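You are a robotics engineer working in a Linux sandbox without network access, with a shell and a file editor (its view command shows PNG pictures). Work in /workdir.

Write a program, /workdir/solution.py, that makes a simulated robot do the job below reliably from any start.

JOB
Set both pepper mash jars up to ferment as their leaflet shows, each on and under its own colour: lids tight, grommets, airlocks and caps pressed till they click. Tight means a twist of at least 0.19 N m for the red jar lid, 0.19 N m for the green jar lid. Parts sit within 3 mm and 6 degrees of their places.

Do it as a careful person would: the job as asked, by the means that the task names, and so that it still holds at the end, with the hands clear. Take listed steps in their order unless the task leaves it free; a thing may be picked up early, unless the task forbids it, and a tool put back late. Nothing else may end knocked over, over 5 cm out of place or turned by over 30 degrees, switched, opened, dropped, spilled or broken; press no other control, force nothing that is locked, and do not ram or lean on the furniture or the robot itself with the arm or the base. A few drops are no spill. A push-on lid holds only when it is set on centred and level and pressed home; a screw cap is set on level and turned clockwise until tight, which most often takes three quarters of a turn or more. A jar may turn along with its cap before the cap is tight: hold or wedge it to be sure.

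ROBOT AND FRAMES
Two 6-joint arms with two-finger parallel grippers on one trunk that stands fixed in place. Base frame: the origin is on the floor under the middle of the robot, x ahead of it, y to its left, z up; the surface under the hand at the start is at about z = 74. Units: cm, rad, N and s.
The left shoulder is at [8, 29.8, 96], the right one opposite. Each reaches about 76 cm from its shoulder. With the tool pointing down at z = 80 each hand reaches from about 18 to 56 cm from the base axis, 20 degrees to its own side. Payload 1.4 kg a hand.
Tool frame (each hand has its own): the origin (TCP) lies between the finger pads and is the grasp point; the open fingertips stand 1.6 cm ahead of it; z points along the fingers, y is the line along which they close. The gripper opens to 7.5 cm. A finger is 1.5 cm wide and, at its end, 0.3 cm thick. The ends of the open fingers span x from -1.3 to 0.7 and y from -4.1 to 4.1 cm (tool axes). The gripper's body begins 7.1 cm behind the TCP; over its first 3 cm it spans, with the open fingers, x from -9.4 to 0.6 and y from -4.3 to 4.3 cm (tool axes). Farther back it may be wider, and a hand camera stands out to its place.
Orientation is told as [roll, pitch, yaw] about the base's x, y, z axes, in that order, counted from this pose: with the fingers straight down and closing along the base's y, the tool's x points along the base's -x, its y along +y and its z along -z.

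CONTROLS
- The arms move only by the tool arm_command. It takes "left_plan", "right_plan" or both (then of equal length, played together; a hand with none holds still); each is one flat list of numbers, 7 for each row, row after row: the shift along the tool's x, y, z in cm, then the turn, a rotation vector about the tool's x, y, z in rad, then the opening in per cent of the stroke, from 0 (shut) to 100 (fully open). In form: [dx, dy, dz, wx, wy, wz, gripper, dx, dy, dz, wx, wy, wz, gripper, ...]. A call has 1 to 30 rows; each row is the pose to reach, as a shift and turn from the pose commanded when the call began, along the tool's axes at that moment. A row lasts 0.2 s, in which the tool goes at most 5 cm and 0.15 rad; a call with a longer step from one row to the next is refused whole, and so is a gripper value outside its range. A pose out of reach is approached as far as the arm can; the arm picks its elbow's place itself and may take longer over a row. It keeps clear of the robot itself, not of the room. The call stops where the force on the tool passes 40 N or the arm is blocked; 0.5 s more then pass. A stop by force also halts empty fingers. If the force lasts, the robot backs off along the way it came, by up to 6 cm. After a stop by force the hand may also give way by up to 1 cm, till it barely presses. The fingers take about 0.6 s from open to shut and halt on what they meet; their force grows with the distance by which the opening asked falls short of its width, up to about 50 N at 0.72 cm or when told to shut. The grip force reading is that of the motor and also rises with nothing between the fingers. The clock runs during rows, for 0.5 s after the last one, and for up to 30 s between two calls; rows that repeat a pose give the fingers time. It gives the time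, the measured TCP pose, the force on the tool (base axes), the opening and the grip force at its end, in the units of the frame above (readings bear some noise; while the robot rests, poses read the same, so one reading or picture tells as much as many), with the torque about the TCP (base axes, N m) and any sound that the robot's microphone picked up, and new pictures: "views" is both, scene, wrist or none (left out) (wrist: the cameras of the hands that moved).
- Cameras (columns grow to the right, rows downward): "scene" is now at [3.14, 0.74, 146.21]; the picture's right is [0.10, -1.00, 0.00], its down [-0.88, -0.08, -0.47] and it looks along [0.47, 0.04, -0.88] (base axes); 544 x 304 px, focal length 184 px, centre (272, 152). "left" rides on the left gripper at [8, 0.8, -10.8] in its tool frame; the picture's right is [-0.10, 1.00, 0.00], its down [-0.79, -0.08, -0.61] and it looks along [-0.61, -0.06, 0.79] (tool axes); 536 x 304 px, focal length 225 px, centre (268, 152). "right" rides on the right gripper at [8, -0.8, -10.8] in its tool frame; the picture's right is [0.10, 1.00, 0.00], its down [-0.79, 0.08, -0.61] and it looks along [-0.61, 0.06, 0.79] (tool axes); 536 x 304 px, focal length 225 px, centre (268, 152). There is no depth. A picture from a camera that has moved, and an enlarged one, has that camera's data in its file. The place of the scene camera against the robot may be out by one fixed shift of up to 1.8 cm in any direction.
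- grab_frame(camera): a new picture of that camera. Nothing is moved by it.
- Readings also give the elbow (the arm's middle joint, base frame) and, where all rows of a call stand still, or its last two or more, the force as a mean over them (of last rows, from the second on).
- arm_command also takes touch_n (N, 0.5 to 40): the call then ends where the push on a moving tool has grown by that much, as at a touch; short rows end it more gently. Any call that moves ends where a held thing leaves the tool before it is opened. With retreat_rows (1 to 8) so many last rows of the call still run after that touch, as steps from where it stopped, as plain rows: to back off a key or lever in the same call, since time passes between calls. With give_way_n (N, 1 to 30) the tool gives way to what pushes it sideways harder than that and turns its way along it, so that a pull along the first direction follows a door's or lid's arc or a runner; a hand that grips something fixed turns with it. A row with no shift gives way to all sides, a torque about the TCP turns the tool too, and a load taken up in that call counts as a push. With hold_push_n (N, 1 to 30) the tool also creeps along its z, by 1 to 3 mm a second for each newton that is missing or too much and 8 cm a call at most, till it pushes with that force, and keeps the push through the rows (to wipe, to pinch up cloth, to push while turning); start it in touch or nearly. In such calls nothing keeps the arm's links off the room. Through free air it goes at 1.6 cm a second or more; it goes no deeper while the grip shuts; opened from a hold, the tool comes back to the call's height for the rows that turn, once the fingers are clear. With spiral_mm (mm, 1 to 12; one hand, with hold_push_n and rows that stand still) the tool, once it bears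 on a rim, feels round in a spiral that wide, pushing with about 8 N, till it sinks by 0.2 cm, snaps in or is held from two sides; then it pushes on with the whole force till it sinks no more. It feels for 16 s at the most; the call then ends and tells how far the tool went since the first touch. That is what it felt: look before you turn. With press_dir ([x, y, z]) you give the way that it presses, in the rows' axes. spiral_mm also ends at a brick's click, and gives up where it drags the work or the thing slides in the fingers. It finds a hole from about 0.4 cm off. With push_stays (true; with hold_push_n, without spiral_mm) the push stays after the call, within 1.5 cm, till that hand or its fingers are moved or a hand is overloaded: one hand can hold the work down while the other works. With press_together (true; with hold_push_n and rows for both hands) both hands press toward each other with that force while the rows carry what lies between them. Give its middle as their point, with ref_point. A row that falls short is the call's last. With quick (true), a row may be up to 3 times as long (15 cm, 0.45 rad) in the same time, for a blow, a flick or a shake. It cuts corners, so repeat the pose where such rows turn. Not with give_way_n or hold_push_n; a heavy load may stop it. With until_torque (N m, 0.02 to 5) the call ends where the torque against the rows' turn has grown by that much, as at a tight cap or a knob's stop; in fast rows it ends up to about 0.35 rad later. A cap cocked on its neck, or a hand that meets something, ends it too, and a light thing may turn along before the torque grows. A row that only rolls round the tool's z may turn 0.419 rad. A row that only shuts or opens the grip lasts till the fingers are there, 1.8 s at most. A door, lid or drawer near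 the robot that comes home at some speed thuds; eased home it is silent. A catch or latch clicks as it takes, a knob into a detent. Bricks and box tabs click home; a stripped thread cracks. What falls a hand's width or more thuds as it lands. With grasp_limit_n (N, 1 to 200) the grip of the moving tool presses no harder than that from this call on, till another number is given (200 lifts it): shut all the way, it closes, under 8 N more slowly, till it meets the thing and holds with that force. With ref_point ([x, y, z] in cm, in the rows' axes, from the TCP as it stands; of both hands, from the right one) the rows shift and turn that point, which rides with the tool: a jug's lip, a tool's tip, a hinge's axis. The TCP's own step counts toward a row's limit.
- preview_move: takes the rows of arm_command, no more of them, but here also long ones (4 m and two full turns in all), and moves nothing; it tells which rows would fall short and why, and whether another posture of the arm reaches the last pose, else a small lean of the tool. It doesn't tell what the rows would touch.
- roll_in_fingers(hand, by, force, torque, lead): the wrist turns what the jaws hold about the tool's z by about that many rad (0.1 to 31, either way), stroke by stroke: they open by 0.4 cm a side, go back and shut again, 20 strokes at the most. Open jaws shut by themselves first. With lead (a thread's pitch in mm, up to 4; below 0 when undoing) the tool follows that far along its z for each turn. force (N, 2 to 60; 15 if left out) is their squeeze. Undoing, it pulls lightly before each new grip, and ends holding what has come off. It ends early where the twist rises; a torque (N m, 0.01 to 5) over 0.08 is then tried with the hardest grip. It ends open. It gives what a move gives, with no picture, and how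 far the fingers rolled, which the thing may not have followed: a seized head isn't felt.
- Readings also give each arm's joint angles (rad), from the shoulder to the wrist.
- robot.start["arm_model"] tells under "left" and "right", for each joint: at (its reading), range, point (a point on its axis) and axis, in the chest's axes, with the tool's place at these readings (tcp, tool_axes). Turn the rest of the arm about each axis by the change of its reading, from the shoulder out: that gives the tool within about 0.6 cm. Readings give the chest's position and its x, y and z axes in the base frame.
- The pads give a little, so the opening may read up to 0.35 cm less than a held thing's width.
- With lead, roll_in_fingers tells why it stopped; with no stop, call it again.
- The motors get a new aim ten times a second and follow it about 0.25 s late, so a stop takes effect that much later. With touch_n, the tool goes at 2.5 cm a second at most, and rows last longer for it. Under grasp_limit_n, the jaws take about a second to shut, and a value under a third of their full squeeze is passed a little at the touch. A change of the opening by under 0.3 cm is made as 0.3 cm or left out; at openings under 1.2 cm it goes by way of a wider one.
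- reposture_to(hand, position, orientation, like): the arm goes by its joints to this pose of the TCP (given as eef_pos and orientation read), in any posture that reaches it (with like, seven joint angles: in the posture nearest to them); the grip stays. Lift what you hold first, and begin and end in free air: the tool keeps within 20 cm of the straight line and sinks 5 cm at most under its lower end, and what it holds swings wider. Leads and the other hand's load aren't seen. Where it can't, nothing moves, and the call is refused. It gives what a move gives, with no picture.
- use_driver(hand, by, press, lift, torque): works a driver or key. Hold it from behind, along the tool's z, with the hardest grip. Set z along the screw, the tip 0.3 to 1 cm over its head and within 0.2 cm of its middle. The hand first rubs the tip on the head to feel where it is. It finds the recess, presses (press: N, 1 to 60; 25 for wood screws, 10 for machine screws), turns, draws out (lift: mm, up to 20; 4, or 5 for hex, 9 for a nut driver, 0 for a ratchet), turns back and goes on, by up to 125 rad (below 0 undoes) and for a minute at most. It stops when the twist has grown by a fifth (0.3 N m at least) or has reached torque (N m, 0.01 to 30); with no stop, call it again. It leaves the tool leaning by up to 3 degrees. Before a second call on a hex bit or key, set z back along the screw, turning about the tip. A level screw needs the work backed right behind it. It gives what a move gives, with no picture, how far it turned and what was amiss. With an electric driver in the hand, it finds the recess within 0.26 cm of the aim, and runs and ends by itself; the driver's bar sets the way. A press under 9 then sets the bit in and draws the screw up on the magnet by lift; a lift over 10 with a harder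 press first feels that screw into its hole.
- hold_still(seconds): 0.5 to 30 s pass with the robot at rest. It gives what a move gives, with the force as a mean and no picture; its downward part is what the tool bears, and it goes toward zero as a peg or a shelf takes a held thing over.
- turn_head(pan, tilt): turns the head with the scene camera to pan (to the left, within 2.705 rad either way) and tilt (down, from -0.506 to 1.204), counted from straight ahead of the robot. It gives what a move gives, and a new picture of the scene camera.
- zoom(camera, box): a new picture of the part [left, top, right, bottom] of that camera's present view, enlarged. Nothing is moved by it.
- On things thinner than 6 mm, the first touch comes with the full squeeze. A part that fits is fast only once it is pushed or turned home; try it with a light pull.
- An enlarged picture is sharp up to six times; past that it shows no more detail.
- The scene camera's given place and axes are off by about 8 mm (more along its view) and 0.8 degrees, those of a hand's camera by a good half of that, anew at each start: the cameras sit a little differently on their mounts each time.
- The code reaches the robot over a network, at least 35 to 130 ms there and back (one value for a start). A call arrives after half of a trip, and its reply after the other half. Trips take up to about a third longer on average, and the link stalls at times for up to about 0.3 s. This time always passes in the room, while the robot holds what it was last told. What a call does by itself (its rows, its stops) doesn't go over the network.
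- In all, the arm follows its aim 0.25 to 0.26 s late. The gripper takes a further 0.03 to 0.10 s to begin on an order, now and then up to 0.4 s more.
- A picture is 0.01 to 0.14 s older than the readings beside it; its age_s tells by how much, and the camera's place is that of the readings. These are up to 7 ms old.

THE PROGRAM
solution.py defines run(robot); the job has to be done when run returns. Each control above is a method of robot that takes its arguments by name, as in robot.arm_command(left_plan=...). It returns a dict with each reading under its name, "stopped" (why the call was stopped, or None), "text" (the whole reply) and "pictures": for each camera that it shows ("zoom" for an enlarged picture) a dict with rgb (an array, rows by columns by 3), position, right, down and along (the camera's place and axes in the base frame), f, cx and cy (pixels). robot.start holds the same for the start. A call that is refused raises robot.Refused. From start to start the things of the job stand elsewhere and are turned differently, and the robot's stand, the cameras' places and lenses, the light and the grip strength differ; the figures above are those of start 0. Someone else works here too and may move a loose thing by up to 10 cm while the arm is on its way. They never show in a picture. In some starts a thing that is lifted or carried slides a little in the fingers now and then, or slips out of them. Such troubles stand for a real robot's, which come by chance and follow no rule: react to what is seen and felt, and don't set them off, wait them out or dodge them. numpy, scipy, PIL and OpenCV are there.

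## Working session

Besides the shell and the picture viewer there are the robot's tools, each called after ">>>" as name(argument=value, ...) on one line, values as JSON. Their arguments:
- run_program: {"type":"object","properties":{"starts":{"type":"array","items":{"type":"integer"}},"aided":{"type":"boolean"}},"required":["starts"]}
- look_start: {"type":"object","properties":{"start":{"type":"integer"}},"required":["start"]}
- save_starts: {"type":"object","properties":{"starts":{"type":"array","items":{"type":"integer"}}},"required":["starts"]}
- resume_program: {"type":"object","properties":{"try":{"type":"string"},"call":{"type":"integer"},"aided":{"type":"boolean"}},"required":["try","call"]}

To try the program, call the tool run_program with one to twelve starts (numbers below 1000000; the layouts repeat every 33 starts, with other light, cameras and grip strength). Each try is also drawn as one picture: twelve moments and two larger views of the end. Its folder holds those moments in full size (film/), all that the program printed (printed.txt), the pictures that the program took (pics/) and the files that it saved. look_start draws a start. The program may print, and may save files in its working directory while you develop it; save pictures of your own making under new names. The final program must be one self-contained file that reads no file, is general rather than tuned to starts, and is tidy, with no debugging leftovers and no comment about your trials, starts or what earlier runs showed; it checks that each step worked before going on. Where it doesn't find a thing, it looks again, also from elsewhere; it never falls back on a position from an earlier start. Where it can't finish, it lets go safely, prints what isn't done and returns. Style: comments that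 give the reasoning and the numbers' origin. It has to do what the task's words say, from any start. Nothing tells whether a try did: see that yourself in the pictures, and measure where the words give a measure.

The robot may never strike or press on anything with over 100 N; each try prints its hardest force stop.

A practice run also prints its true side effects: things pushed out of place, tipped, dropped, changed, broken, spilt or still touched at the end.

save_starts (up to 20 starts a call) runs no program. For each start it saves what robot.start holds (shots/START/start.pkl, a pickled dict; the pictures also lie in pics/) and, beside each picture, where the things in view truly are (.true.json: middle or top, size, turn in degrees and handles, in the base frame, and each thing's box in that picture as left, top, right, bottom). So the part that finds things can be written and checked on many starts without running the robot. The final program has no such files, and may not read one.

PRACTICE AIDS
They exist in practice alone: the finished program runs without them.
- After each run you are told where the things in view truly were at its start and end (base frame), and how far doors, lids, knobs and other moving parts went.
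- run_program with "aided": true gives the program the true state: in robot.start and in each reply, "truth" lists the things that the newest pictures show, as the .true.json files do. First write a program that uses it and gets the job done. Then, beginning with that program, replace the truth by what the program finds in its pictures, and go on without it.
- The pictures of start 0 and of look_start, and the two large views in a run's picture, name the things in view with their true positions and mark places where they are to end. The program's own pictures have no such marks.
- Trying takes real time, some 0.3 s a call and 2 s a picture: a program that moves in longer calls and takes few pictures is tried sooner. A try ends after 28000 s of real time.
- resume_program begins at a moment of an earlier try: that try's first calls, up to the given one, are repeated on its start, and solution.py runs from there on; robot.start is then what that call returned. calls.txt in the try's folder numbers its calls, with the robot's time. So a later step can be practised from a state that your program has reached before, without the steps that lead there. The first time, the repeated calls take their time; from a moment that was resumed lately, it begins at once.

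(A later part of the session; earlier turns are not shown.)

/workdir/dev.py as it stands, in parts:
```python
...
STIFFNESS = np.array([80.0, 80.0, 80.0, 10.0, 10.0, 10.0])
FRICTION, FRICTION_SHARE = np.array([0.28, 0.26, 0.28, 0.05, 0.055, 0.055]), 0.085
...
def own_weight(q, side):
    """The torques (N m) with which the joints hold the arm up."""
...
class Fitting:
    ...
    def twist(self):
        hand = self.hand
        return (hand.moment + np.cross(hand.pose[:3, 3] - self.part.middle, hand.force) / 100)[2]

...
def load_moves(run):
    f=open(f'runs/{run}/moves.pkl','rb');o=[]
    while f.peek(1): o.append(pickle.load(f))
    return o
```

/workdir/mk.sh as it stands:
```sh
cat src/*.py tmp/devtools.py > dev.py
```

```bash
cd /workdir && cat src/e_vision.py | head -270; cat tmp/e3.py | head -60; cat mock.py | head -80
```

```text
# ---------------------------------------------------------------------------
# Fitting known shapes to pictures by their edges
# ---------------------------------------------------------------------------

def camera_pose(picture):
    axes = np.c_[picture["right"], picture["down"], picture["along"]]
    return frame(Rotation.from_matrix(axes).as_matrix(), picture["position"])


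class View:
    """A picture and its camera, whose pose is the filter's and not the one that is told."""

    def __init__(self, picture, camera, covers=()):
        self.rgb, self.camera, self.f = picture["rgb"], camera, float(picture["f"])
        self.centre = np.array([picture["cx"], picture["cy"]]) - 0.5  # of pixel middles
        self.height, self.width = self.rgb.shape[:2]
        self.smooth = cv2.GaussianBlur(self.rgb.astype(np.float32), (0, 0), 0.8)
        self.covered = np.zeros((self.height, self.width), np.uint8)  # by the robot itself
        for corners in covers:
            pixels = np.clip(self.project(corners), -20000, 20000).astype(np.int32)
            cv2.fillConvexPoly(self.covered, cv2.convexHull(pixels), 1)

    @property
    def eye(self):
        return self.camera.pose[:3, 3]

    def project(self, points):
        local = carry(inverse(self.camera.pose), points)
        return self.centre + self.f * local[..., :2] / np.maximum(local[..., 2:], 0.5)

    def depth(self, points):
        pose = self.camera.pose
        return (np.asarray(points) - pose[:3, 3]) @ pose[:3, 2]

    def scale(self, thing):
        """Pixels to a cm at the thing."""
        return self.f / max(self.depth(thing.middle), 3.0)

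    def inside(self, pixels, border=2):
        return ((pixels > border) & (pixels < (self.width - 1 - border, self.height - 1 - border))).all(-1)

    def sample(self, pixels, image=None):
        pixels = np.asarray(pixels, np.float32)
        return cv2.remap(self.smooth if image is None else image, pixels[..., 0], pixels[..., 1],
                         cv2.INTER_LINEAR, borderMode=cv2.BORDER_REPLICATE)

    def on_plane(self, pixels, height):
        """Where the rays of the pixels meet a level plane."""
        pixels = np.asarray(pixels, float)
        rays = np.concatenate([(pixels - self.centre) / self.f, np.ones(pixels.shape[:-1] + (1,))], -1)
        rays = rays @ self.camera.pose[:3, :3].T
        return self.eye + rays * (height - self.eye[2]) / np.minimum(rays[..., 2:], -1e-3)


def outline(shape, eye, step):
    """Points on the shape's edges about step apart, and their tangents; all in its own frame."""
    points, tangents = [], []
    lines = list(shape.lines)
    for radius, z in shape.rings:
        count = int(np.clip(2 * np.pi * radius / step, 10, 90))
        a = np.arange(count) * 2 * np.pi / count
        points.append(np.c_[radius * np.cos(a), radius * np.sin(a), np.full(count, z)])
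        tangents.append(np.c_[-np.sin(a), np.cos(a), np.zeros(count)])
    away = np.hypot(eye[0], eye[1])
    for radius, z0, z1 in shape.barrels:
        if away > 1.2 * radius:
            for a in np.arctan2(eye[1], eye[0]) + np.array([-1, 1]) * np.arccos(radius / away):
                lines.append(np.array([(radius * np.cos(a), radius * np.sin(a), z) for z in (z0, z1)]))
    for a, b in lines:
        count = int(np.clip(np.linalg.norm(b - a) / step, 1, 40))
        points.append(a + (b - a) * ((np.arange(count) + 0.5) / count)[:, None])
        tangents.append(np.tile(unit(b - a), (count, 1)))
    return np.concatenate(points), np.concatenate(tangents)


def hidden(points, eye, thing):
    """Which of the points the thing hides from the eye."""
    skin = 0.03  # solids are shrunk by this, so that they don't hide their own edges
    back = inverse(thing.pose)
    p = carry(back, points)
    d = carry(back, eye) - p
    d = np.where(np.abs(d) < 1e-9, 1e-9, d)
    result = np.zeros(len(p), bool)
    drums, boxes = thing.shape.opaque
    for low, high in boxes:
        a, b = (low + skin - p) / d, (high - skin - p) / d
        result |= np.maximum(np.minimum(a, b).max(1), 0) < np.minimum(np.maximum(a, b).min(1), 1)
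    flat = d[:, 0] ** 2 + d[:, 1] ** 2
    nearest = -(p[:, 0] * d[:, 0] + p[:, 1] * d[:, 1]) / flat
    miss = p[:, 0] ** 2 + p[:, 1] ** 2 - nearest ** 2 * flat
    for radius, z0, z1 in drums:
        half = np.sqrt(np.maximum((radius - skin) ** 2 - miss, 0) / flat)
        a, b = (z0 + skin - p[:, 2]) / d[:, 2], (z1 - skin - p[:, 2]) / d[:, 2]
        result |= (np.maximum(np.maximum(np.minimum(a, b), nearest - half), 0)
                   < np.minimum(np.minimum(np.maximum(a, b), nearest + half), 1))
    return result


def visible_edges(view, thing, others, step, border=2):
    """Points on the edges of the thing that the view shows (own frame), and their tangents."""
    eye, pose, middle = view.eye, thing.pose, thing.middle
    depth = view.depth(middle)
    reach = view.f * thing.shape.size / max(depth - thing.shape.size, 1.0)
    if depth < 3 or not view.inside(view.project(middle), border - reach):
        return np.zeros((0, 3)), np.zeros((0, 3))
    local, tangents = outline(thing.shape, carry(inverse(pose), eye), step)
    points = carry(pose, local)
    pixels = view.project(points)
    keep = view.inside(pixels, border) & (view.depth(points) > 2) & ~hidden(points, eye, thing)
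    if "finger" not in thing.kind:
        keep &= view.sample(pixels[None], view.covered)[0] == 0
    sight = unit(middle - eye)
    for other in others:
        offset = other.middle - eye
        near = np.linalg.norm(offset - (offset @ sight) * sight) < other.shape.size + thing.shape.size
        if other is not thing and near:
            keep &= ~hidden(points, eye, other)
    return local[keep], tangents[keep]


def across(view, pose, local, tangents):
    """Edge points in the base frame, their pixels, and the edges' unit normals in the picture."""
    points = carry(pose, local)
    pixels = view.project(points)
    along = unit(view.project(carry(pose, local + 0.01 * tangents)) - pixels)
    return points, pixels, np.c_[-along[:, 1], along[:, 0]]


def contrast(step, level):
    """Strength of a colour step. A change of hue counts more than one of brightness,
    which shadows make as well; dividing by the level evens out the light."""
    bright = (step * unit(level + 4.0)).sum(-1)
    hue = np.maximum((step ** 2).sum(-1) - bright ** 2, 0)
    return np.sqrt(bright ** 2 + 6.0 * hue) / (np.linalg.norm(level, axis=-1) + 25.0)


def find_edges(view, pixels, normals, window):
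    """For each point the offset of the best edge within about window pixels, and a weight."""
    stride = max(0.5, window / 8)
    reach = int(np.ceil(1.5 * window / stride))
    offsets = np.arange(-reach - 1, reach + 2) * stride
    line = pixels[:, None] + offsets[:, None] * normals[:, None]
    sideways = 1.5 * max(stride, 1.0) * np.c_[normals[:, 1], -normals[:, 0]][:, None]
    colours = sum(view.sample(line + s * sideways) for s in (-1, 0, 1)) / 3
    strength = contrast((colours[:, 2:] - colours[:, :-2]) / min(stride, 1.0),
                        (colours[:, 2:] + colours[:, :-2]) / 2)
    offsets, before, here, after = offsets[2:-2], strength[:, :-2], strength[:, 1:-1], strength[:, 2:]
    peaks = np.where((here >= before) & (here > after), here, 0)
    best = np.argmax(np.sqrt(peaks) * np.exp(-0.5 * (offsets / window) ** 2), 1)
    rows = np.arange(len(best))
    a, b, c, peak = before[rows, best], here[rows, best], after[rows, best], peaks[rows, best]
    found = offsets[best] + stride * np.clip(0.5 * (a - c) / np.minimum(a - 2 * b + c, -1e-9), -1, 1)
    return found, peak ** 2 / (peak ** 2 + 0.06 ** 2)  # grain alone gives about 0.02


def edge_field(view, grid, shrink):
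    """For a grid of pixels, shrink apart: (cos 2a, sin 2a) of each edge normal a, 0 off edges."""
    taps = [(0, 0)] if shrink < 1.3 else 0.4 * shrink * np.array([(-1, -1), (-1, 1), (1, -1), (1, 1)])
    image = sum(view.sample(grid + tap) for tap in taps) / len(taps)
    dx, dy = (cv2.Sobel(image, cv2.CV_32F, *order, scale=0.25) for order in ((1, 0), (0, 1)))
    xx, yy, diagonal = (contrast(step, image) ** 2 for step in (dx, dy, dx + dy))
    field = np.dstack([xx - yy, diagonal - xx - yy]) / (xx + yy + 0.06 ** 2)[..., None]
    return cv2.GaussianBlur((field * view.inside(grid, 0)[..., None]).astype(np.float32), (0, 0), 0.8)


def search(view, thing, others, reach, poses=None, patches=()):
    """Slides the thing's outline over the picture, by up to reach cm, for each of the poses.

    Gives the best share of matching edges, its pose and its shift in pixels. A patch is a map
    of how well the pixels suit one of the thing's colours, the points that have this colour,
    and the share of the score that is left if they don't show it.
    """
    start, per_cm = thing.local, view.scale(thing)
    best = (0.0, thing.pose, np.zeros(2))
    shrink = max(1.0, per_cm * thing.shape.size / 70, per_cm / 11)
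    slide = int(np.ceil(reach * per_cm / shrink))
    templates = []
    for pose in [thing.pose] if poses is None else poses:
        thing.pose = pose
        local, tangents = visible_edges(view, thing, others, 2.5 * shrink / per_cm)
        if len(local) >= 10:
            templates.append((pose,) + across(view, pose, local, tangents)[1:])
    thing.local = start
    if not templates:
        return best
    everywhere = np.concatenate([pixels for _, pixels, _ in templates])
    middle = (everywhere.min(0) + everywhere.max(0)) / 2
    half = int(np.abs(everywhere - middle).max() / shrink) + 1
    grid = middle + shrink * np.stack(np.meshgrid(*[np.arange(-half - slide, half + slide + 1)] * 2), -1)
    field = edge_field(view, grid, shrink)
    patches = [(view.sample(grid, likeness), points, rest) for likeness, points, rest in patches]
    far = np.hypot(*np.meshgrid(*[np.arange(-slide, slide + 1)] * 2)) / slide
    for pose, pixels, normals in templates:
        columns, rows = np.rint((pixels - middle) / shrink).astype(int).T + half
        stamp = np.zeros((2 * half + 1, 2 * half + 1, 2), np.float32)
        doubled = np.c_[normals[:, 0] ** 2 - normals[:, 1] ** 2, 2 * normals[:, 0] * normals[:, 1]]
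        np.add.at(stamp, (rows, columns), doubled / len(pixels))
        score = cv2.matchTemplate(field, stamp, cv2.TM_CCORR) - 0.05 * far ** 2
        for likeness, points, rest in patches:
            spots = np.clip(np.rint((view.project(carry(pose, points)) - middle) / shrink).astype(int) + half, 0, 2 * half)
            fill = sum(likeness[y:y + len(score), x:x + len(score)] for x, y in spots) / len(spots)
            score *= np.minimum(rest + fill / 0.35, 1)
        row, column = np.unravel_index(np.argmax(score), score.shape)
        if score[row, column] > best[0]:
            best = (float(score[row, column]), pose, shrink * (np.array([column, row]) - slide))
    return best


def edge_slopes(view, thing, points, normals):
    """How many pixels edge points move along their normals for a step of the filter's state."""
    pose = view.camera.pose
    local = carry(inverse(pose), points)
    depth = local[:, 2:]
    pull = view.f / depth * np.c_[normals, -(normals * local[:, :2]).sum(1, keepdims=True) / depth] @ pose[:3, :3].T
    return np.c_[pull, np.cross(points, pull)] @ (thing.slopes() - view.camera.slopes())


MATCH = 0.25  # share of matching edges from which a search counts as a find; bare table gives 0.1


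def fit(views, things, scenery):
    """Corrects the belief by pictures that were taken from one place.

    Gives for each thing in view the share of its edges that were met, 0 if it isn't there.
    """
    met, sights = {}, {}
    for thing in things:
        counts = [len(visible_edges(view, thing, scenery, 0.3)[0]) for view in views]
        view = views[np.argmax([count * view.f ** 0.4 for count, view in zip(counts, views)])]
        local, tangents = visible_edges(view, thing, scenery, max(0.12, 4.0 / view.scale(thing)))
        if len(local) >= 10 and view.scale(thing) * thing.shape.size > 6:
            met[thing] = 0.0
            reach = np.clip(0.3 + 3.5 * thing.doubt(view.camera), 0.5, 4.0)
            score, _, slide = search(view, thing, scenery, reach)
            if score > MATCH:
                sights[thing] = (view, local, tangents, across(view, thing.pose, local, tangents)[1] + slide, reach)

    def rounds():
        # First the finds of the search are brought to agree, then each edge is looked for,
        # ever more narrowly. Neighbouring points err alike, so a thing counts as 20 at most.
        for rough, width in [(True, 1.0), (True, 0.4), (True, 0.15)] + [(False, w) for w in (0.25, 0.15, 0.1, 0.06, 0.05)]:
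            parts = []
            for thing, (view, local, tangents, searched, reach) in sights.items():
                per_cm = view.scale(thing)
                points, pixels, normals = across(view, thing.pose, local, tangents)
                if rough:
                    window = 2 * max(width * reach, 0.3) * per_cm
                    found, weight, noise = ((searched - pixels) * normals).sum(1), np.ones(len(local)), 0.3 * per_cm
                else:
                    window = max(width * per_cm, 1.2)
                    found, weight = find_edges(view, pixels, normals, window)
                    noise = max(0.45, 0.35 * window)
                    met[thing] = float(np.mean(weight * (np.abs(found) < max(1.0, 0.05 * per_cm))))
                parts.append((edge_slopes(view, thing, points, normals), found,
                              weight / noise ** 2 / max(1.0, len(local) / 20), np.full(len(local), 0.6 * window)))
            yield [np.concatenate(column) for column in zip(*parts)]

    if sights:
        views[0].camera.belief.absorb(rounds())
    return met
def run(robot):
    robot=Spy(robot);b=Bench(robot);log('known',len(b.known),b.extent)
    stand=b.parts[1];got={}
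    def rep(tag,hand,part,seat,m=None):
        d=(inverse(seat.at(0))@part.pose);e=part.middle-seat.at(0)[:3,3];tp,th=truth_of(part),truth_of(seat.host);s=''
        if tp and th:
            o=carry(frame(turn(2,np.radians(th['yaw']))),seat.centre[:3,3]);s='true d %s z %.2f tilt %s/%s'%((np.array(tp['centre'])-th['centre']-o)[:2],tp['foot_top_z'][0]-th['foot_top_z'][0],tp['tilt'],th['tilt'])
        log('  %s #%d t%.0f est d %s z %.2f tilt %.1f | %s'%(tag,NV[0],robot.clock,e[:2],d[2,3],seat.miss(part)[2],s),'' if m is None else 'met %.2f %.2f'%(m.get(part,-1),m.get(seat.host,-1)),'F',robot.last[hand.name+'_contact_force'])
    for kind,hk,mouth,home in STEPS[:1]:
        for col in ('red','green'):
            host=stand if hk=='stand' else got[hk,col];seat=Seat(kind,col,host,mouth,home)
            for tries in range(4):
                ps=[p for p in b.known if p.kind==kind and p.colour in (col,None) and b.loose(p)]
                part=min(ps,key=lambda p:np.linalg.norm(p.middle-seat.at(0)[:3,3]))
                hand,hold,spot=plan_move(b,part,host,seat.at(home));log(part.name,hand.name,plan_move.last,spot is not None)
                other=[h for h in b.hands if h is not hand][0];b.travel(other,parked(other))
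                try: pick_up(b,hand,part,hold)
                except Trouble as e: log(e);b.survey();continue
                log('  #%d gap'%NV[0],hand.gap,'inhand',offset_from(part.local,inverse(hold),part.pivot)*[1,1,1,57,57,57])
                if spot is None: break
                put_down(b,hand,part,spot)
            spare=b.stack(host)
            S=SPINS if kind!='jar' else np.arange(4)*np.pi/2
            sc=np.minimum(*[ease(b,hand,part,spun(seat.at(z),S)@inverse(part.local),spare) for z in (home,mouth+1.5)])
            if kind=='lid': sc=np.min([np.roll(sc,k) for k in range(7)],0)
            spin=S[np.argmax(sc)];T=lambda z,s=0:spun(seat.at(z),spin+s)@inverse(part.local);bot=lambda:part.local[:3,3]
            b.travel(hand,T(mouth+1.6));b.belief.loosen(part,spread(.1,.1,1,1));rep('hover',hand,part,seat,b.look(hand,part,host,wide=True))
            hand.glide(T(mouth+.35),speed=3);rep('near',hand,part,seat,b.look(hand,part,host))
            ok=hand.settle(T(mouth+.35),bot());rep('settled %d'%ok,hand,part,seat,b.look(hand,part,host))
            hand.glide(T(mouth+1.6),speed=3);put_down(b,hand,part,free_spots(b,part)[np.argmin(np.linalg.norm(free_spots(b,part)[:,:2,3]-(45,15*hand.side),axis=1))]);continue
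            low={'weight':8.15,'bell':5.05}.get(kind,home-.1)
            hand.glide(T(low),speed=1.5);b.belief.loosen(host if kind=='jar' else got['jar',col],spread(.07,0,.5,1));b.belief.loosen(part,spread(.05,.05,1,1));rep('down',hand,part,seat,b.look(hand,part,host))
            if kind in ('grommet','airlock','cap'):
                f0=0
                for f in (4,8,12,16,20,25,30):
                    q=hand.reach(T(home))[0];lead=np.sign(torques(q,hand.side,bot(),-UP))
                    hand.follow(np.tile(q,(3,1)),push=np.linspace(f0,f,4)[1:],at=bot(),lead=lead);f0=f;b.belief.loosen(hand,np.r_[np.zeros(6),SLACK*2]);b.belief.loosen(part,spread(.05,.05,1,1))
                    rep('press %d %s'%(f,(hand.trail*1000).round()),hand,part,seat,b.look(hand,part,host))
                    if hand.sounds: log(hand.sounds);hand.sounds=[];break
                hand.follow(np.tile(hand.angles,(3,1)),push=np.linspace(f0,0,4)[1:],at=bot())
            if kind=='lid':
                tot=0;done=False
                for stroke in range(14):
                    for k in range(3):
                        a=-np.radians(12)*(k+np.arange(1,4)/3);z=seat.miss(part)[1]
                        hand.follow(hand.reach(T(z,a))[0],push=8,at=bot());tot+=12
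                        r=robot.last;M=np.array(r[hand.name+'_moment'])+np.cross((hand.pose[:3,3]-part.middle)/100,r[hand.name+'_contact_force'])
                        if k==2 or abs(M[2])>.12: log('   turn',tot,'Mz %.2f'%M[2],r[hand.name+'_contact_force'],(hand.trail*1000).round(),'z %.2f'%seat.miss(part)[1])
                        if abs(M[2])>.4: done=True;break
                    hand.follow(np.tile(hand.angles,(2,1)),push=[4,0],at=bot())
                    b.belief.loosen(part,spread(.05,.05,1,1));rep('stroke',hand,part,seat,b.look(hand,part,host));ts=truth_of(stand);log('   yaws',[t and t['yaw'] for t in (truth_of(part),truth_of(host),ts)])
                    if done or stroke==13: break
                    hand.grip(7.5);z=seat.miss(part)[1];hand.follow(hand.reach(T(z+.05,np.radians(np.linspace(-36,0,6)[1:])))[0]);hand.settle(T(z),bot(),.12,.15,2);hand.grip(0,50)
            let_go(b,hand,host,spread(.1,.2,2,1))
            if kind in ('weight','bell'): part.put(host,seat.at(home),spread(.2,.4,2,1))
            withdraw(b,hand);rep('left',hand,part,seat,b.look(hand,part,host));got[kind,col]=part
"""Smoke test without the simulator: ./py mock.py START [file]. Ideal arm, logged scene tiles, wrist fits faked."""
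import sys,os,runpy,pickle,numpy as np,shutil,time
from scipy.spatial.transform import Rotation
s=int(sys.argv[1]);src=os.path.abspath(sys.argv[2] if sys.argv[2:] else 'solution.py')
name,mos,T=[x for x in pickle.load(open('tmp/scenes.pkl','rb')) if x[0].endswith('start%d'%s)][0]
start=pickle.load(open(f'shots/{s}/start.pkl','rb'))
shutil.rmtree('/tmp/mock',ignore_errors=True);os.makedirs('/tmp/mock');os.chdir('/tmp/mock')
G={'__name__':'sol'};exec(compile(open(src).read(),'solution.py','exec'),G);globals().update({k:v for k,v in G.items() if k[0]!='_' and k not in('s','T','start','name','mos','src')})
import cv2
class Mock:
    class Refused(Exception): pass
    def __init__(m):
        m.start=start;m.t=0;m.cmd={};m.q={};m.gap={};m.mount={};m.pics=0
        for h in SIDE:
            M=frame(Rotation.from_euler('xyz',start[h+'_orientation']).as_matrix()@TOOL_DOWN,start[h+'_eef_pos']);m.cmd[h]=M;m.q[h]=solve(M,SIDE[h])[0];m.gap[h]=7.5;m.mount[h]=inverse(M)@camera_pose(start['pictures'][h])
    def reply(m,**k):
        r=dict(clock=m.t,stopped=None,text='',pictures={},**k)
        for h in SIDE:
            M=forward(m.q[h],SIDE[h]);r.update({h+'_eef_pos':M[:3,3],h+'_orientation':Rotation.from_matrix(M[:3,:3]@TOOL_DOWN).as_euler('xyz'),h+'_finger_gap':m.gap[h],h+'_joint angles':np.insert(m.q[h],2,0).round(3).tolist(),h+'_contact_force':[0,0,0],h+'_mean force':[0,0,0],h+'_moment':[0,0,.1 if m.t%60<50 else .6],h+'_grasp_force':0})
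        return r
    def arm_command(m,**k):
        n=0
        for h in SIDE:
            if h+'_plan' not in k: continue
            rows=np.reshape(k[h+'_plan'],(-1,7));n=len(rows);assert n<=30;prev=m.cmd[h];base=prev
            for r in rows:
                M=base@frame(rotmat(r[3:6]),r[:3]);d=inverse(prev)@M;assert np.linalg.norm(d[:3,3])<=5 and np.linalg.norm(rotvec(d[:3,:3]))<=.15 and 0<=r[6]<=100,(d,r)
                q,mg=solve(M,SIDE[h]);assert mg>0,'unreachable';hd=[x for x in BENCH[0].hands if x.name==h][0];q=q-EFF[0]/STIFFNESS;db=hd.dead_band(q,EFF[0]);m.q[h]=np.clip(m.q[h],q-db,q+db);prev=M
            m.cmd[h]=prev;g=rows[-1,6]*.075
            if g==0 and m.gap[h]>0:
                b=BENCH[0];hand=[x for x in b.hands if x.name==h][0];p=min([p for p in b.known if p.kind in GRIPS],key=lambda p:abs(p.shape.distance(carry(inverse(p.pose),hand.pose[:3,3]))))
                g=min(m.gap[h],GRIPS[p.kind][0]-.1) if p.shape.distance(carry(inverse(p.pose),carry(hand.pose,PINCH)))<0.3 else 0
            m.gap[h]=g
        m.t+=.2*n+.6
        return m.reply(heard='click')
    def hold_still(m,seconds): m.t+=seconds;return m.reply()
    def pic(m,cam,box=None):
        m.pics+=1;m.t+=.1
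        if cam=='scene':
            f=mos['f']/4;W,H=544,304;p=dict(mos)
        else:
            C=forward(m.q[cam],SIDE[cam])@m.mount[cam];f=start['pictures'][cam]['f'];W,H=536,304;p=dict(position=C[:3,3],right=C[:3,0],down=C[:3,1],along=C[:3,2])
        l,t,r,b=box or (0,0,W,H);assert 0<=l<r<=W and 0<=t<b<=H,box;k=W/(r-l);p.update(f=f*k,cx=(W/2-l)*k,cy=(H/2-t)*k);p['rgb']=np.full((H,W,3),90,np.uint8)
        if cam=='scene':
            z=p['f']/mos['f'];p['rgb']=cv2.warpAffine(cv2.GaussianBlur(mos['rgb'],(0,0),max(.3/z-.3,.01)),np.array([[z,0,p['cx']-z*mos['cx']+z/2-.5],[0,z,p['cy']-z*mos['cy']+z/2-.5]]),(W,H),borderValue=(90,85,80))
        return p
    def zoom(m,camera,box): return dict(pictures={'zoom':m.pic(camera,box)})
    def grab_frame(m,camera): return dict(pictures={camera:m.pic(camera)})
    def turn_head(m,pan,tilt): r=m.reply();r['pictures']={'scene':m.pic('scene')};return r
EFF=[0];_fo=Hand.follow
def fo(h,path,push=0.,twist=0.,at=(0,0,0)):
    EFF[0]=h.burden(path[-1]);return _fo(h,path,0.,0.,at)
Hand.follow=fo
BENCH=[];init=Bench.__init__
def binit(b,*a): BENCH.append(b);init(b,*a)
Bench.__init__=binit
key='_fit' if '_fit' in G else 'fit';real=G[key]
def fake(views,things,scenery,*a,**k):
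    if views[0].width>600 and BENCH[0].robot.start is start and M.t<25: return real(views,things,scenery,*a,**k)
    views[0].camera.belief.covariance*=.3;return {t:.8 for t in things}
G[key]=fake;M=Mock();t0=time.time()
try: G['run'](M)
finally: print('sim %.0f s, %d pictures, real %.0f s'%(M.t,M.pics,time.time()-t0))
```

```bash
cd /workdir
cat tmp/mv.py; cat > tmp/jg.py <<'E'
from dev import *
import sys,glob
rows=[]
for run in sorted(glob.glob('runs/017_*')):
    M=load_moves(run[5:])
    for m in M:
        if m['who'][-2]=='jog' and m['who'][0]=='take_aim':
            rows.append((run[-2:],m))
k=0
for run,m in rows[40:110]:
    a1=m['aims'][-1]
    print(run,'%.0f'%m['t'],'daim',((a1-m['a0'])*1e3).round().astype(int),'dread',((m['read']-m['r0'])*1e3).round().astype(int),'aim-read',((a1-m['read'])*1e3).round().astype(int),m['held'])
E
./py tmp/jg.py
```

```text
import sys
from dev import *
run,t0,t1=sys.argv[1],float(sys.argv[2]),float(sys.argv[3])
f=lambda v:' '.join('%4d'%x for x in np.round(v*1000))
for m in load_moves(run):
    if t0<=m['t']<=t1:
        a=m['aims'][-1]
        print('%5.1f %s n%2d'%(m['t'],'RL'[m['side']>0],len(m['aims'])),'da',f(a-m['a0']),'| dq',f(m['read']-m['r0']),'| lag',f(a-m['read']),'F',np.round(m['F']).astype(int),'z %.2f g%.2f'%(forward(m['read'],m['side'])[2,3],m['gap']),m['who'][0])
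13 255 daim [ 0  0  0 29 -7 -5] dread [ 0  0  0 13 -5  0] aim-read [-2 -6 -9 10 -5 -2] grommet
13 256 daim [  0   0   0 -29  13   0] dread [  0   0  -3 -10   7   0] aim-read [-2 -6 -6 -9  1 -2] grommet
13 257 daim [  0   0   0  28 -14   0] dread [ 0  0  0 12 -4  0] aim-read [-2 -6 -6  8 -9 -2] grommet
13 258 daim [  0   0   0 -28   5   0] dread [  0   0  -2 -21   0   0] aim-read [-2 -6 -4  0 -4 -2] grommet
13 259 daim [ 0  0  0 39  0  0] dread [ 0  0  0 33 -2  0] aim-read [-2 -6 -4  7 -2 -2] grommet
13 260 daim [  0   0   0 -39   7   0] dread [  1   0   0 -21   4  -1] aim-read [ -3  -6  -4 -11   1  -1] grommet
13 269 daim [  1  -9  67 -76  11   1] dread [  0  -5  46 -64   4   1] aim-read [  0 -11  -6   1   6  -1] None
13 270 daim [ 0 16 -9 34  2  0] dread [ 0  0  1 21  0  0] aim-read [  0   5 -16  14   8  -1] None
13 271 daim [  0   0   0 -33   2   0] dread [  0   0  -5 -11   3   0] aim-read [  0   5 -11  -7   7  -1] None
13 272 daim [  0   0   0  28 -11   0] dread [ 0  2 -2 21 -1  0] aim-read [ 0  3 -9 -1 -4 -1] None
13 273 daim [  0   0   0 -37   5   0] dread [  0  -2  -1 -24   0  -1] aim-read [  0   5  -8 -14   1   0] None
13 274 daim [ 0  0  0 33  0  0] dread [0 0 1 7 0 0] aim-read [ 0  5 -9 13  1  0] None
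t4 27 daim [ -4 -14  10 -11 -22 -14] dread [ 0  2 -4 -1 -8 -9] aim-read [  2  -2  -3 -14  -6  -4] None
t4 28 daim [  0   0  22 -22  -2  16] dread [ -1   0   9 -25  -7   5] aim-read [  3  -2   9 -11  -1   6] None
t4 29 daim [ 0  0 -9 29 17 -5] dread [ 0  0  2 11  5 -2] aim-read [ 3 -2 -2  7 11  3] None
t4 30 daim [  0   0   0 -28   1   0] dread [  1   0   0 -11   7   0] aim-read [  2  -2  -2 -10   5   3] None
t4 31 daim [  0   0   0  27 -17   0] dread [ 0  0  1  4 -9  2] aim-read [ 2 -2 -3 13 -3  1] None
t4 44 daim [  0  -6 -11  -6  13   6] dread [  0  -9   0 -16   7   0] aim-read [  2 -43 -12 -28   6   1] jar
t4 45 daim [  0  17   0  34 -17   0] dread [ 0  0  0 26 -7  0] aim-read [  2 -26 -12 -20  -4   1] jar
t4 46 daim [  0   0   0 -43  13   0] dread [  0   0  -2 -24   2   0] aim-read [  2 -26 -10 -39   7   1] jar
t4 47 daim [ 0  0 24 -3 -6  0] dread [  2   0  16 -13   0   0] aim-read [  0 -26  -2 -29   2   1] jar
t4 48 daim [  0 -22 -10  34   0   0] dread [-2 -3  4 16 -2  0] aim-read [  2 -45 -17 -11   4   1] jar
t4 49 daim [  0  17   0 -37   8   0] dread [  0   0   0 -14   9   2] aim-read [  2 -28 -17 -33   3  -1] jar
t4 50 daim [  0   0   0  29 -18   0] dread [ 2  0  0  5 -9  0] aim-read [  0 -28 -17  -9  -6  -1] jar
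t4 51 daim [  0   0   0 -28  14   0] dread [ 0  0  0 -8  2  0] aim-read [  0 -28 -17 -29   5  -1] jar
t4 52 daim [ 0  0  0 32 -6  0] dread [ 0  0  0 19  0  0] aim-read [  0 -28 -17 -15   0  -1] jar
t4 56 daim [  1  -4  11 -39   9   4] dread [  0  -4  -5 -16   0   0] aim-read [  0 -37 -18 -29  10  -1] jar
t4 57 daim [ 0 17  0 34  2  0] dread [2 0 0 9 9 0] aim-read [ -2 -20 -18  -5   4  -1] jar
t4 58 daim [  0   0   0 -27 -18   0] dread [  0   2   0   0 -11   0] aim-read [ -2 -22 -18 -32  -3  -1] jar
t4 59 daim [ 0  0  0 13 16  0] dread [-2  0  0  5  4  0] aim-read [  0 -22 -18 -24   8  -1] jar
t4 60 daim [  0   0   0 -18  -6   0] dread [ 0  0 -2 -3  0  0] aim-read [  0 -22 -16 -39   3  -1] jar
t4 74 daim [ -3 -10  -8 -28 -22   5] dread [ -2   2   3 -40 -12  11] aim-read [ 3  0 -2 -5 -5  4] None
t4 75 daim [  0   0   0  25  15 -16] dread [ 0  0  0 12  5 -9] aim-read [ 3  0 -2  8  6 -3] None
t4 76 daim [  0   0   0 -27 -13   5] dread [ 2  0  0 -9  0  0] aim-read [  1   0  -2 -10  -7   2] None
t4 88 daim [  0 -52  45 -22   6   6] dread [ -4 -11  26 -20   0   0] aim-read [  0 -28   6 -11   1   0] weight
t4 89 daim [ 0 -6 -9 -4  0  0] dread [  0 -14   0  -3   0   0] aim-read [  0 -20  -4 -12   1   0] weight
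t4 101 daim [ -3 -14  30 -30 -19   3] dread [ -2   0  16 -37  -7   0] aim-read [ 1 -5  7 -9 -8  7] None
t4 113 daim [  0 -30  48 -39  15  -5] dread [  0 -47  75 -56   2  -1] aim-read [  0 -19   5  -9   7   3] lid
t4 114 daim [  0  49 -46  35  -6   9] dread [  0   9 -23  11   0   7] aim-read [  0  22 -18  15   0   4] lid
t4 115 daim [  0   5   9   2   0 -13] dread [-2 10 -2  5  0 -6] aim-read [ 2 17 -7 13  0 -3] lid
t4 203 daim [ -3 -14   9 -17 -29 -16] dread [  0   0   0 -19 -19  -3] aim-read [ 2  0 -8 -4 -9 -6] None
t4 218 daim [ -3  -4  13 -19 -16  -4] dread [  0  -6  18 -25  -5   0] aim-read [  3 -17  11 -12  -6  -1] grommet
t4 219 daim [ 0 16 -9 22  5  0] dread [ 0  2  5  5 -4 -2] aim-read [ 3 -3 -4  5  3  1] grommet
t4 220 daim [  0 -23   0 -28   8   8] dread [  0  -5   5 -17   6   7] aim-read [  3 -21  -9  -6   5   2] grommet
t4 221 daim [  0  16 -23  37 -13 -14] dread [ 0 -2 -5 10 -2 -8] aim-read [  3  -2 -27  22  -6  -4] grommet
t4 231 daim [  1 -13  65 -65  12   1] dread [  0  -9  47 -46   5   0] aim-read [  0 -24  22 -22   7   0] None
t4 252 daim [  3 -10  -7 -27 -24  14] dread [  0   2   0 -25 -12   7] aim-read [ 2 -2 -4 -8 -4  5] None
t4 268 daim [  3   6 -10 -21   4  -6] dread [  0  11   0 -19   1   0] aim-read [ -2  11  -5 -23   9   1] airlock
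t4 269 daim [  0 -13   0  -5   2   0] dread [ 0 -2  0 -9  0  0] aim-read [ -2   0  -5 -19  12   1] airlock
t4 270 daim [ 0  0  0 39  2  0] dread [ 0  0  0 11  2  0] aim-read [-2  0 -5  9 11  1] airlock
t4 271 daim [  0   0   0 -43  -5   0] dread [ -2   2  -2 -19   4   0] aim-read [  0  -2  -3 -15   2   1] airlock
t4 272 daim [  0   0   0  51 -14  10] dread [  0  -2   2  28 -11   1] aim-read [ 0  0 -5  8 -1 10] airlock
t4 273 daim [  0   0   0 -52  11   3] dread [  2   2   0 -35   5   7] aim-read [-2 -2 -5 -9  5  6] airlock
t4 274 daim [  0   0   0  53 -14 -14] dread [ 0  0  0 36 -7 -3] aim-read [-2 -2 -5  8 -2 -4] airlock
t4 275 daim [  0   0   0 -54  12   5] dread [  0  -2   0 -33   4   0] aim-read [ -2   0  -5 -12   6   1] airlock
t4 276 daim [  0   0   0  50 -12   0] dread [-2  2  0 23 -9  0] aim-read [ 0 -2 -5 14  3  1] airlock
t5 24 daim [ -4 -10  15 -31 -13   6] dread [  2   0  12 -28   1  11] aim-read [  6  -3  10 -14   0   9] None
t5 36 daim [ -4 -46  12 -19 -15  -6] dread [  0  -2   5 -14  -4   3] aim-read [  3 -51  10 -33   5  -1] jar
t5 37 daim [  0  -6 -10   9  17   0] dread [  2 -16   4  -4   5  -2] aim-read [  1 -41  -4 -20  17   1] jar
t5 51 daim [  2 -14   9 -22  -2  -6] dread [  0   0   0 -17  -2  -4] aim-read [-1  0 -8 -4 -7 -8] None
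t5 52 daim [ 0  0  0 -6  5  5] dread [ 0  0 -2 -4  0  0] aim-read [-1  0 -6 -5 -2 -3] None
t5 63 daim [  0  16 -10  -8  -1   6] dread [  0   0   0 -10   0   1] aim-read [  0  -2  -4 -11  -2   1] weight
t5 75 daim [ -4 -10  -3 -35  -6  -6] dread [  0   0   0 -49  -2   0] aim-read [ 3 -4 -5 -2  4  0] None
t5 76 daim [ 0  0  0 32  7  0] dread [ 2  0  0 21  4  0] aim-read [ 1 -4 -5  9  7  0] None
t5 77 daim [  0   0   0 -31  -5   0] dread [  0   0   0 -18   0  -2] aim-read [ 1 -4 -5 -4  1  2] None
t5 78 daim [ 0  0  0 28  0  0] dread [ 0  0 -2 16  1  2] aim-read [ 1 -4 -3  9  0  0] None
t5 79 daim [  0   0   0 -26   0   0] dread [ 0  0  0 -5 -1 -2] aim-read [  1  -4  -3 -12   1   2] None
t5 91 daim [  2  -6  20 -25   2  -2] dread [ -2  -4  28 -27   2   0] aim-read [  0 -18  11 -15   8  -1] lid
t5 92 daim [ 0 -7 -9 -5 -7  0] dread [  2 -10   3 -20   2   0] aim-read [ -2 -15  -1   0  -1  -1] lid
t5 94 daim [ 0 15  0 28 -8  0] dread [-2  2  0 22 -4  0] aim-read [ 0 -3 -1  6 -5 -1] lid
```

```bash
cd /workdir && cat > tmp/jg.py <<'E'
from dev import *
import sys,glob
D=[[] for _ in range(6)]
for run in sorted(glob.glob('runs/017_*')+glob.glob('runs/016_*')):
    try: M=load_moves(run[5:])
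    except Exception as e: continue
    for m in M:
        if m['held']=='jar' or m['who'][-1]!='move': continue
        kind=m['who'][-2]
        if kind=='jog' and m['who'][0]!='take_aim': continue
        if kind=='follow' and m['who'][0] not in('travel','glide'): continue
        if np.abs(m['F']).max()>9: continue
        a1=m['aims'][-1];dq=m['read']-m['r0'];w=own_weight(m['read'],m['side'])
        last=(m['aims'][-1]-m['aims'][-2]) if len(m['aims'])>1 else dq
        for j in range(6):
            if abs(dq[j])>0.0035 and np.sign(last[j])==np.sign(dq[j]) and abs(last[j])>5e-4:
                D[j].append((np.sign(dq[j]),(a1-m['read'])[j]*1e3,w[j],abs(dq[j])*1e3,kind=='jog',int(run.split('start')[1])*2+(m['side']>0)))
for j in range(6):
    d=np.array(D[j])
    for jog in (1,0):
        e=d[d[:,4]==jog]
        if len(e)<8: continue
        A=np.c_[e[:,0],e[:,0]*np.abs(e[:,2]),np.ones(len(e)),e[:,2]] if j in(1,2,3) else np.c_[e[:,0],np.ones(len(e))]
        c=np.linalg.lstsq(A,e[:,1],rcond=None)[0];r=e[:,1]-A@c
        print('j',j+1,'jog' if jog else 'glide','n',len(e),'coef',c,'sd %.1f'%r.std(),'w %.1f..%.1f'%(e[:,2].min(),e[:,2].max()),'mean|lag| %.1f'%np.mean(e[:,0]*e[:,1]),'model %.1f'%np.mean((FRICTION[j]+.085*np.abs(e[:,2]))/STIFFNESS[j]*1e3))
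        if jog:
            for k in np.unique(e[:,5]):
                f=e[e[:,5]==k]
                if len(f)>8: print('      arm',int(k),'n',len(f),'up %.1f+-%.1f'%(f[f[:,0]>0,1].mean(),f[f[:,0]>0,1].std()),'down %.1f+-%.1f'%(f[f[:,0]<0,1].mean(),f[f[:,0]<0,1].std()))
E
./py tmp/jg.py 2>&1 | grep -v Warn
```

```text
j 1 glide n 105 coef [3.38 0.91] sd 4.4 w 0.0..0.0 mean|lag| 3.3 model 3.5
j 2 jog n 59 coef [-25.12   3.36 -53.46  -4.23] sd 13.4 w -14.8..-6.7 mean|lag| 20.2 model 17.7
      arm 8 n 23 up 36.4+-19.1 down -12.2+-19.9
      arm 11 n 10 up 11.7+-0.0 down -17.6+-1.6
      arm 16 n 13 up 15.4+-5.1 down -20.9+-6.4
j 2 glide n 141 coef [ 4.85  0.87 -0.1  -0.05] sd 6.1 w -14.6..-0.2 mean|lag| 10.3 model 9.9
j 3 jog n 62 coef [15.5   4.11 -5.03  4.38] sd 41.7 w -6.8..-3.9 mean|lag| 30.9 model 9.9
      arm 8 n 21 up 12.4+-10.1 down -110.5+-65.6
      arm 11 n 12 up 8.5+-4.2 down -16.0+-11.5
      arm 16 n 17 up 12.3+-7.4 down -12.5+-5.1
j 3 glide n 106 coef [-3.82  2.59  0.76  0.53] sd 6.8 w -6.7..-3.8 mean|lag| 11.1 model 9.5
j 4 jog n 289 coef [9.19 0.86 3.28 2.76] sd 8.7 w -1.7..0.6 mean|lag| 9.6 model 12.1
      arm 8 n 51 up 18.8+-14.7 down -11.3+-16.3
      arm 11 n 75 up 9.9+-5.6 down -8.8+-4.4
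      arm 15 n 49 up 10.0+-3.3 down -4.4+-4.6
      arm 16 n 57 up 7.8+-5.1 down -11.7+-7.2
      arm 27 n 44 up 7.9+-5.4 down -7.9+-6.0
j 4 glide n 128 coef [11.95 -2.91  3.33  2.84] sd 7.6 w -1.2..0.0 mean|lag| 9.3 model 11.6
j 5 jog n 197 coef [5.41 0.99] sd 4.0 w -0.3..0.2 mean|lag| 5.4 model 6.1
      arm 8 n 45 up 9.1+-9.2 down -3.8+-2.8
      arm 11 n 26 up 5.3+-1.8 down -5.4+-2.2
      arm 15 n 51 up 5.7+-1.8 down -4.8+-2.1
      arm 16 n 43 up 6.4+-2.9 down -2.9+-2.5
      arm 27 n 21 up 4.0+-2.4 down -6.4+-2.3
j 5 glide n 75 coef [4.51 0.45] sd 4.2 w -0.2..0.2 mean|lag| 4.4 model 6.0
j 6 jog n 71 coef [ 5.54 -0.7 ] sd 2.4 w -0.0..0.0 mean|lag| 5.5 model 5.5
      arm 8 n 20 up 5.2+-1.6 down -4.9+-3.6
      arm 11 n 13 up 5.1+-2.0 down -6.2+-1.4
      arm 15 n 10 up 3.2+-0.6 down -6.9+-1.6
      arm 16 n 11 up 5.9+-3.2 down -8.8+-2.7
j 6 glide n 90 coef [4.3  0.14] sd 3.7 w -0.0..0.0 mean|lag| 4.3 model 5.5
```

```bash
cd /workdir && ls runs | tr '\n' ' '; ls runs/011_* runs/017_start4 | head -40; cat tmp/nz.py; cat ex.sh; head -c 1500 runs/017_start4/calls.txt
```

```text
002_start1 003_start0 004_start0 005_start0 005_start1 005_start2 005_start3 005_start4 005_start5 006_start4 007_start4 007_start6 008_start4 009_start11 009_start13 009_start6 009_start7 009_start8 009_start9 010_start11 010_start13 010_start6 010_start7 010_start8 010_start9 011_start11 011_start7 012_start13 012_start4 013_start4 013_start7 013_start8 014_start4 014_start7 014_start8 015_start4 015_start7 016_start4 016_start5 016_start7 016_start8 017_start13 017_start4 017_start5 017_start8 runs/011_start11:
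calls.txt
film
film.png
log.pkl
pics
printed.txt
solution.py

runs/011_start7:
calls.txt
film
film.png
pics
printed.txt
solution.py

runs/017_start4:
calls.txt
film
film.png
log.txt
moves.pkl
ov
pics
printed.txt
solution.py
from dev import *
for run in ['010_start7','010_start9']:
    L=pickle.load(open(f'runs/{run}/log.pkl','rb'))
    st=[r for t,r,e in L if t=='start'][0];A=[];B=[];C=[];D=[]
    for n in SIDE:
        rd=lambda r:frame(Rotation.from_euler('xyz',r[n+'_orientation']).as_matrix()@TOOL_DOWN,r[n+'_eef_pos'])
        ja=lambda r:np.delete(r[n+'_joint angles'],2)
        mount=inverse(forward(ja(st),SIDE[n]))@camera_pose(st['pictures'][n]);b=[]
        for t,r,e in L:
            if n+'_joint angles' in r and n in r.get('pictures',{}) and t!='start':
                M=forward(ja(r),SIDE[n]);A.append(offset_from(rd(r),M,np.zeros(3))*[10,10,10,1e3,1e3,1e3]);C.append((solve(rd(r),SIDE[n])[0]-ja(r))*1e3)
                b.append(offset_from(inverse(M)@camera_pose(r['pictures'][n]),mount,np.zeros(3))*[10,10,10,1e3,1e3,1e3])
                D.append(np.r_[(inverse(camera_pose(r['pictures'][n]))@np.r_[r[n+'_eef_pos'],1])[:3]*10]-(inverse(mount)[:3,3]*10))
        if b: B+=list(b-np.mean(b,0))
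    print(run,len(A));print('pose - FK(joints) mean',np.mean(A,0),'sd',np.std(A,0));print('joints',np.std(C,0));print('cam - FK',np.std(B,0));print('pos in cam',np.std(D,0))
print(r['left_joint angles'],r['left_orientation'],r['left_eef_pos'],[ (k,r2['pictures'][k]['position'],r2['pictures'][k]['right']) for t,r2,e in L[-1:] for k in r2['pictures']])
cat dev.py $1 | grep -v "^from mont" > solution.py
1 2.5 s arm_command
2 5.4 s arm_command
3 6.5 s turn_head
4 6.7 s zoom
5 6.8 s zoom
6 6.9 s zoom
7 7.0 s zoom
8 7.1 s zoom
9 7.2 s zoom
10 7.3 s zoom
11 7.4 s zoom
12 7.5 s zoom
13 21.1 s arm_command
14 21.2 s grab_frame
15 23.5 s arm_command
16 23.6 s zoom
17 23.7 s grab_frame
18 25.5 s arm_command
19 25.6 s zoom
20 26.9 s arm_command
21 27.9 s arm_command
22 28.9 s arm_command
23 29.9 s arm_command
24 31.0 s arm_command
25 32.4 s arm_command
26 33.8 s arm_command
27 35.2 s arm_command
28 36.7 s arm_command
29 36.8 s zoom
30 40.8 s arm_command
31 40.9 s zoom
32 41.0 s grab_frame
33 42.3 s arm_command
34 42.4 s zoom
35 43.9 s arm_command
36 44.9 s arm_command
37 45.9 s arm_command
38 46.9 s arm_command
39 47.9 s arm_command
40 48.9 s arm_command
41 49.9 s arm_command
42 50.9 s arm_command
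43 51.9 s arm_command
44 53.4 s arm_command
45 54.6 s arm_command
46 54.7 s zoom
47 55.9 s arm_command
48 56.9 s arm_command
49 57.9 s arm_command
50 59.0 s arm_command
51 60.0 s arm_command
52 61.4 s arm_command
53 63.2 s arm_command
54 63.3 s zoom
55 65.4 s arm_command
56 66.8 s arm_command
57 66.9 s zoom
58 70.4 s arm_command
59 70.5 s zoom
60 70.6 s grab_frame
61 72.5 s arm_command
62 72.6 s zoom
63 73.8 s arm_command
64 74.8 s arm_command
65 75.8 s arm_command
66 77.2 s arm_command
67 78.8 s arm_command
68 80.2 s arm_command
69 80.3 s zoom
70 84.8 s arm_command
71 84.8 s zoom
72 85.0 s grab_frame
73 86.4 s arm_command
74 86.5 s zoom
75 87.8 s arm_command
76 88.8 s arm_command
77 90.2 s 
```

```bash
cd /workdir && sh mk.sh; ./py tmp/nz.py
```

```text
010_start7 30
pose - FK(joints) mean [ 0.04  0.07 -0.07  0.12 -0.13  0.27] sd [0.22 0.21 0.32 0.92 1.1  1.29]
joints [0.61 0.8  1.19 1.22 1.08 1.27]
cam - FK [0.3  0.32 0.3  0.67 0.9  0.8 ]
pos in cam [0.5  0.25 0.27]
010_start9 29
pose - FK(joints) mean [ 0.02  0.06 -0.02 -0.04 -0.35  0.37] sd [0.22 0.24 0.25 0.71 1.02 1.01]
joints [0.76 0.91 0.97 0.92 0.68 0.84]
cam - FK [0.28 0.2  0.24 0.72 0.94 0.9 ]
pos in cam [0.26 0.24 0.39]
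[-0.066, -0.567, 0.0, 1.674, 1.375, 1.534, -0.052] [0.004, -0.662, 0.0] [24.27, 30.84, 112.94] []
```

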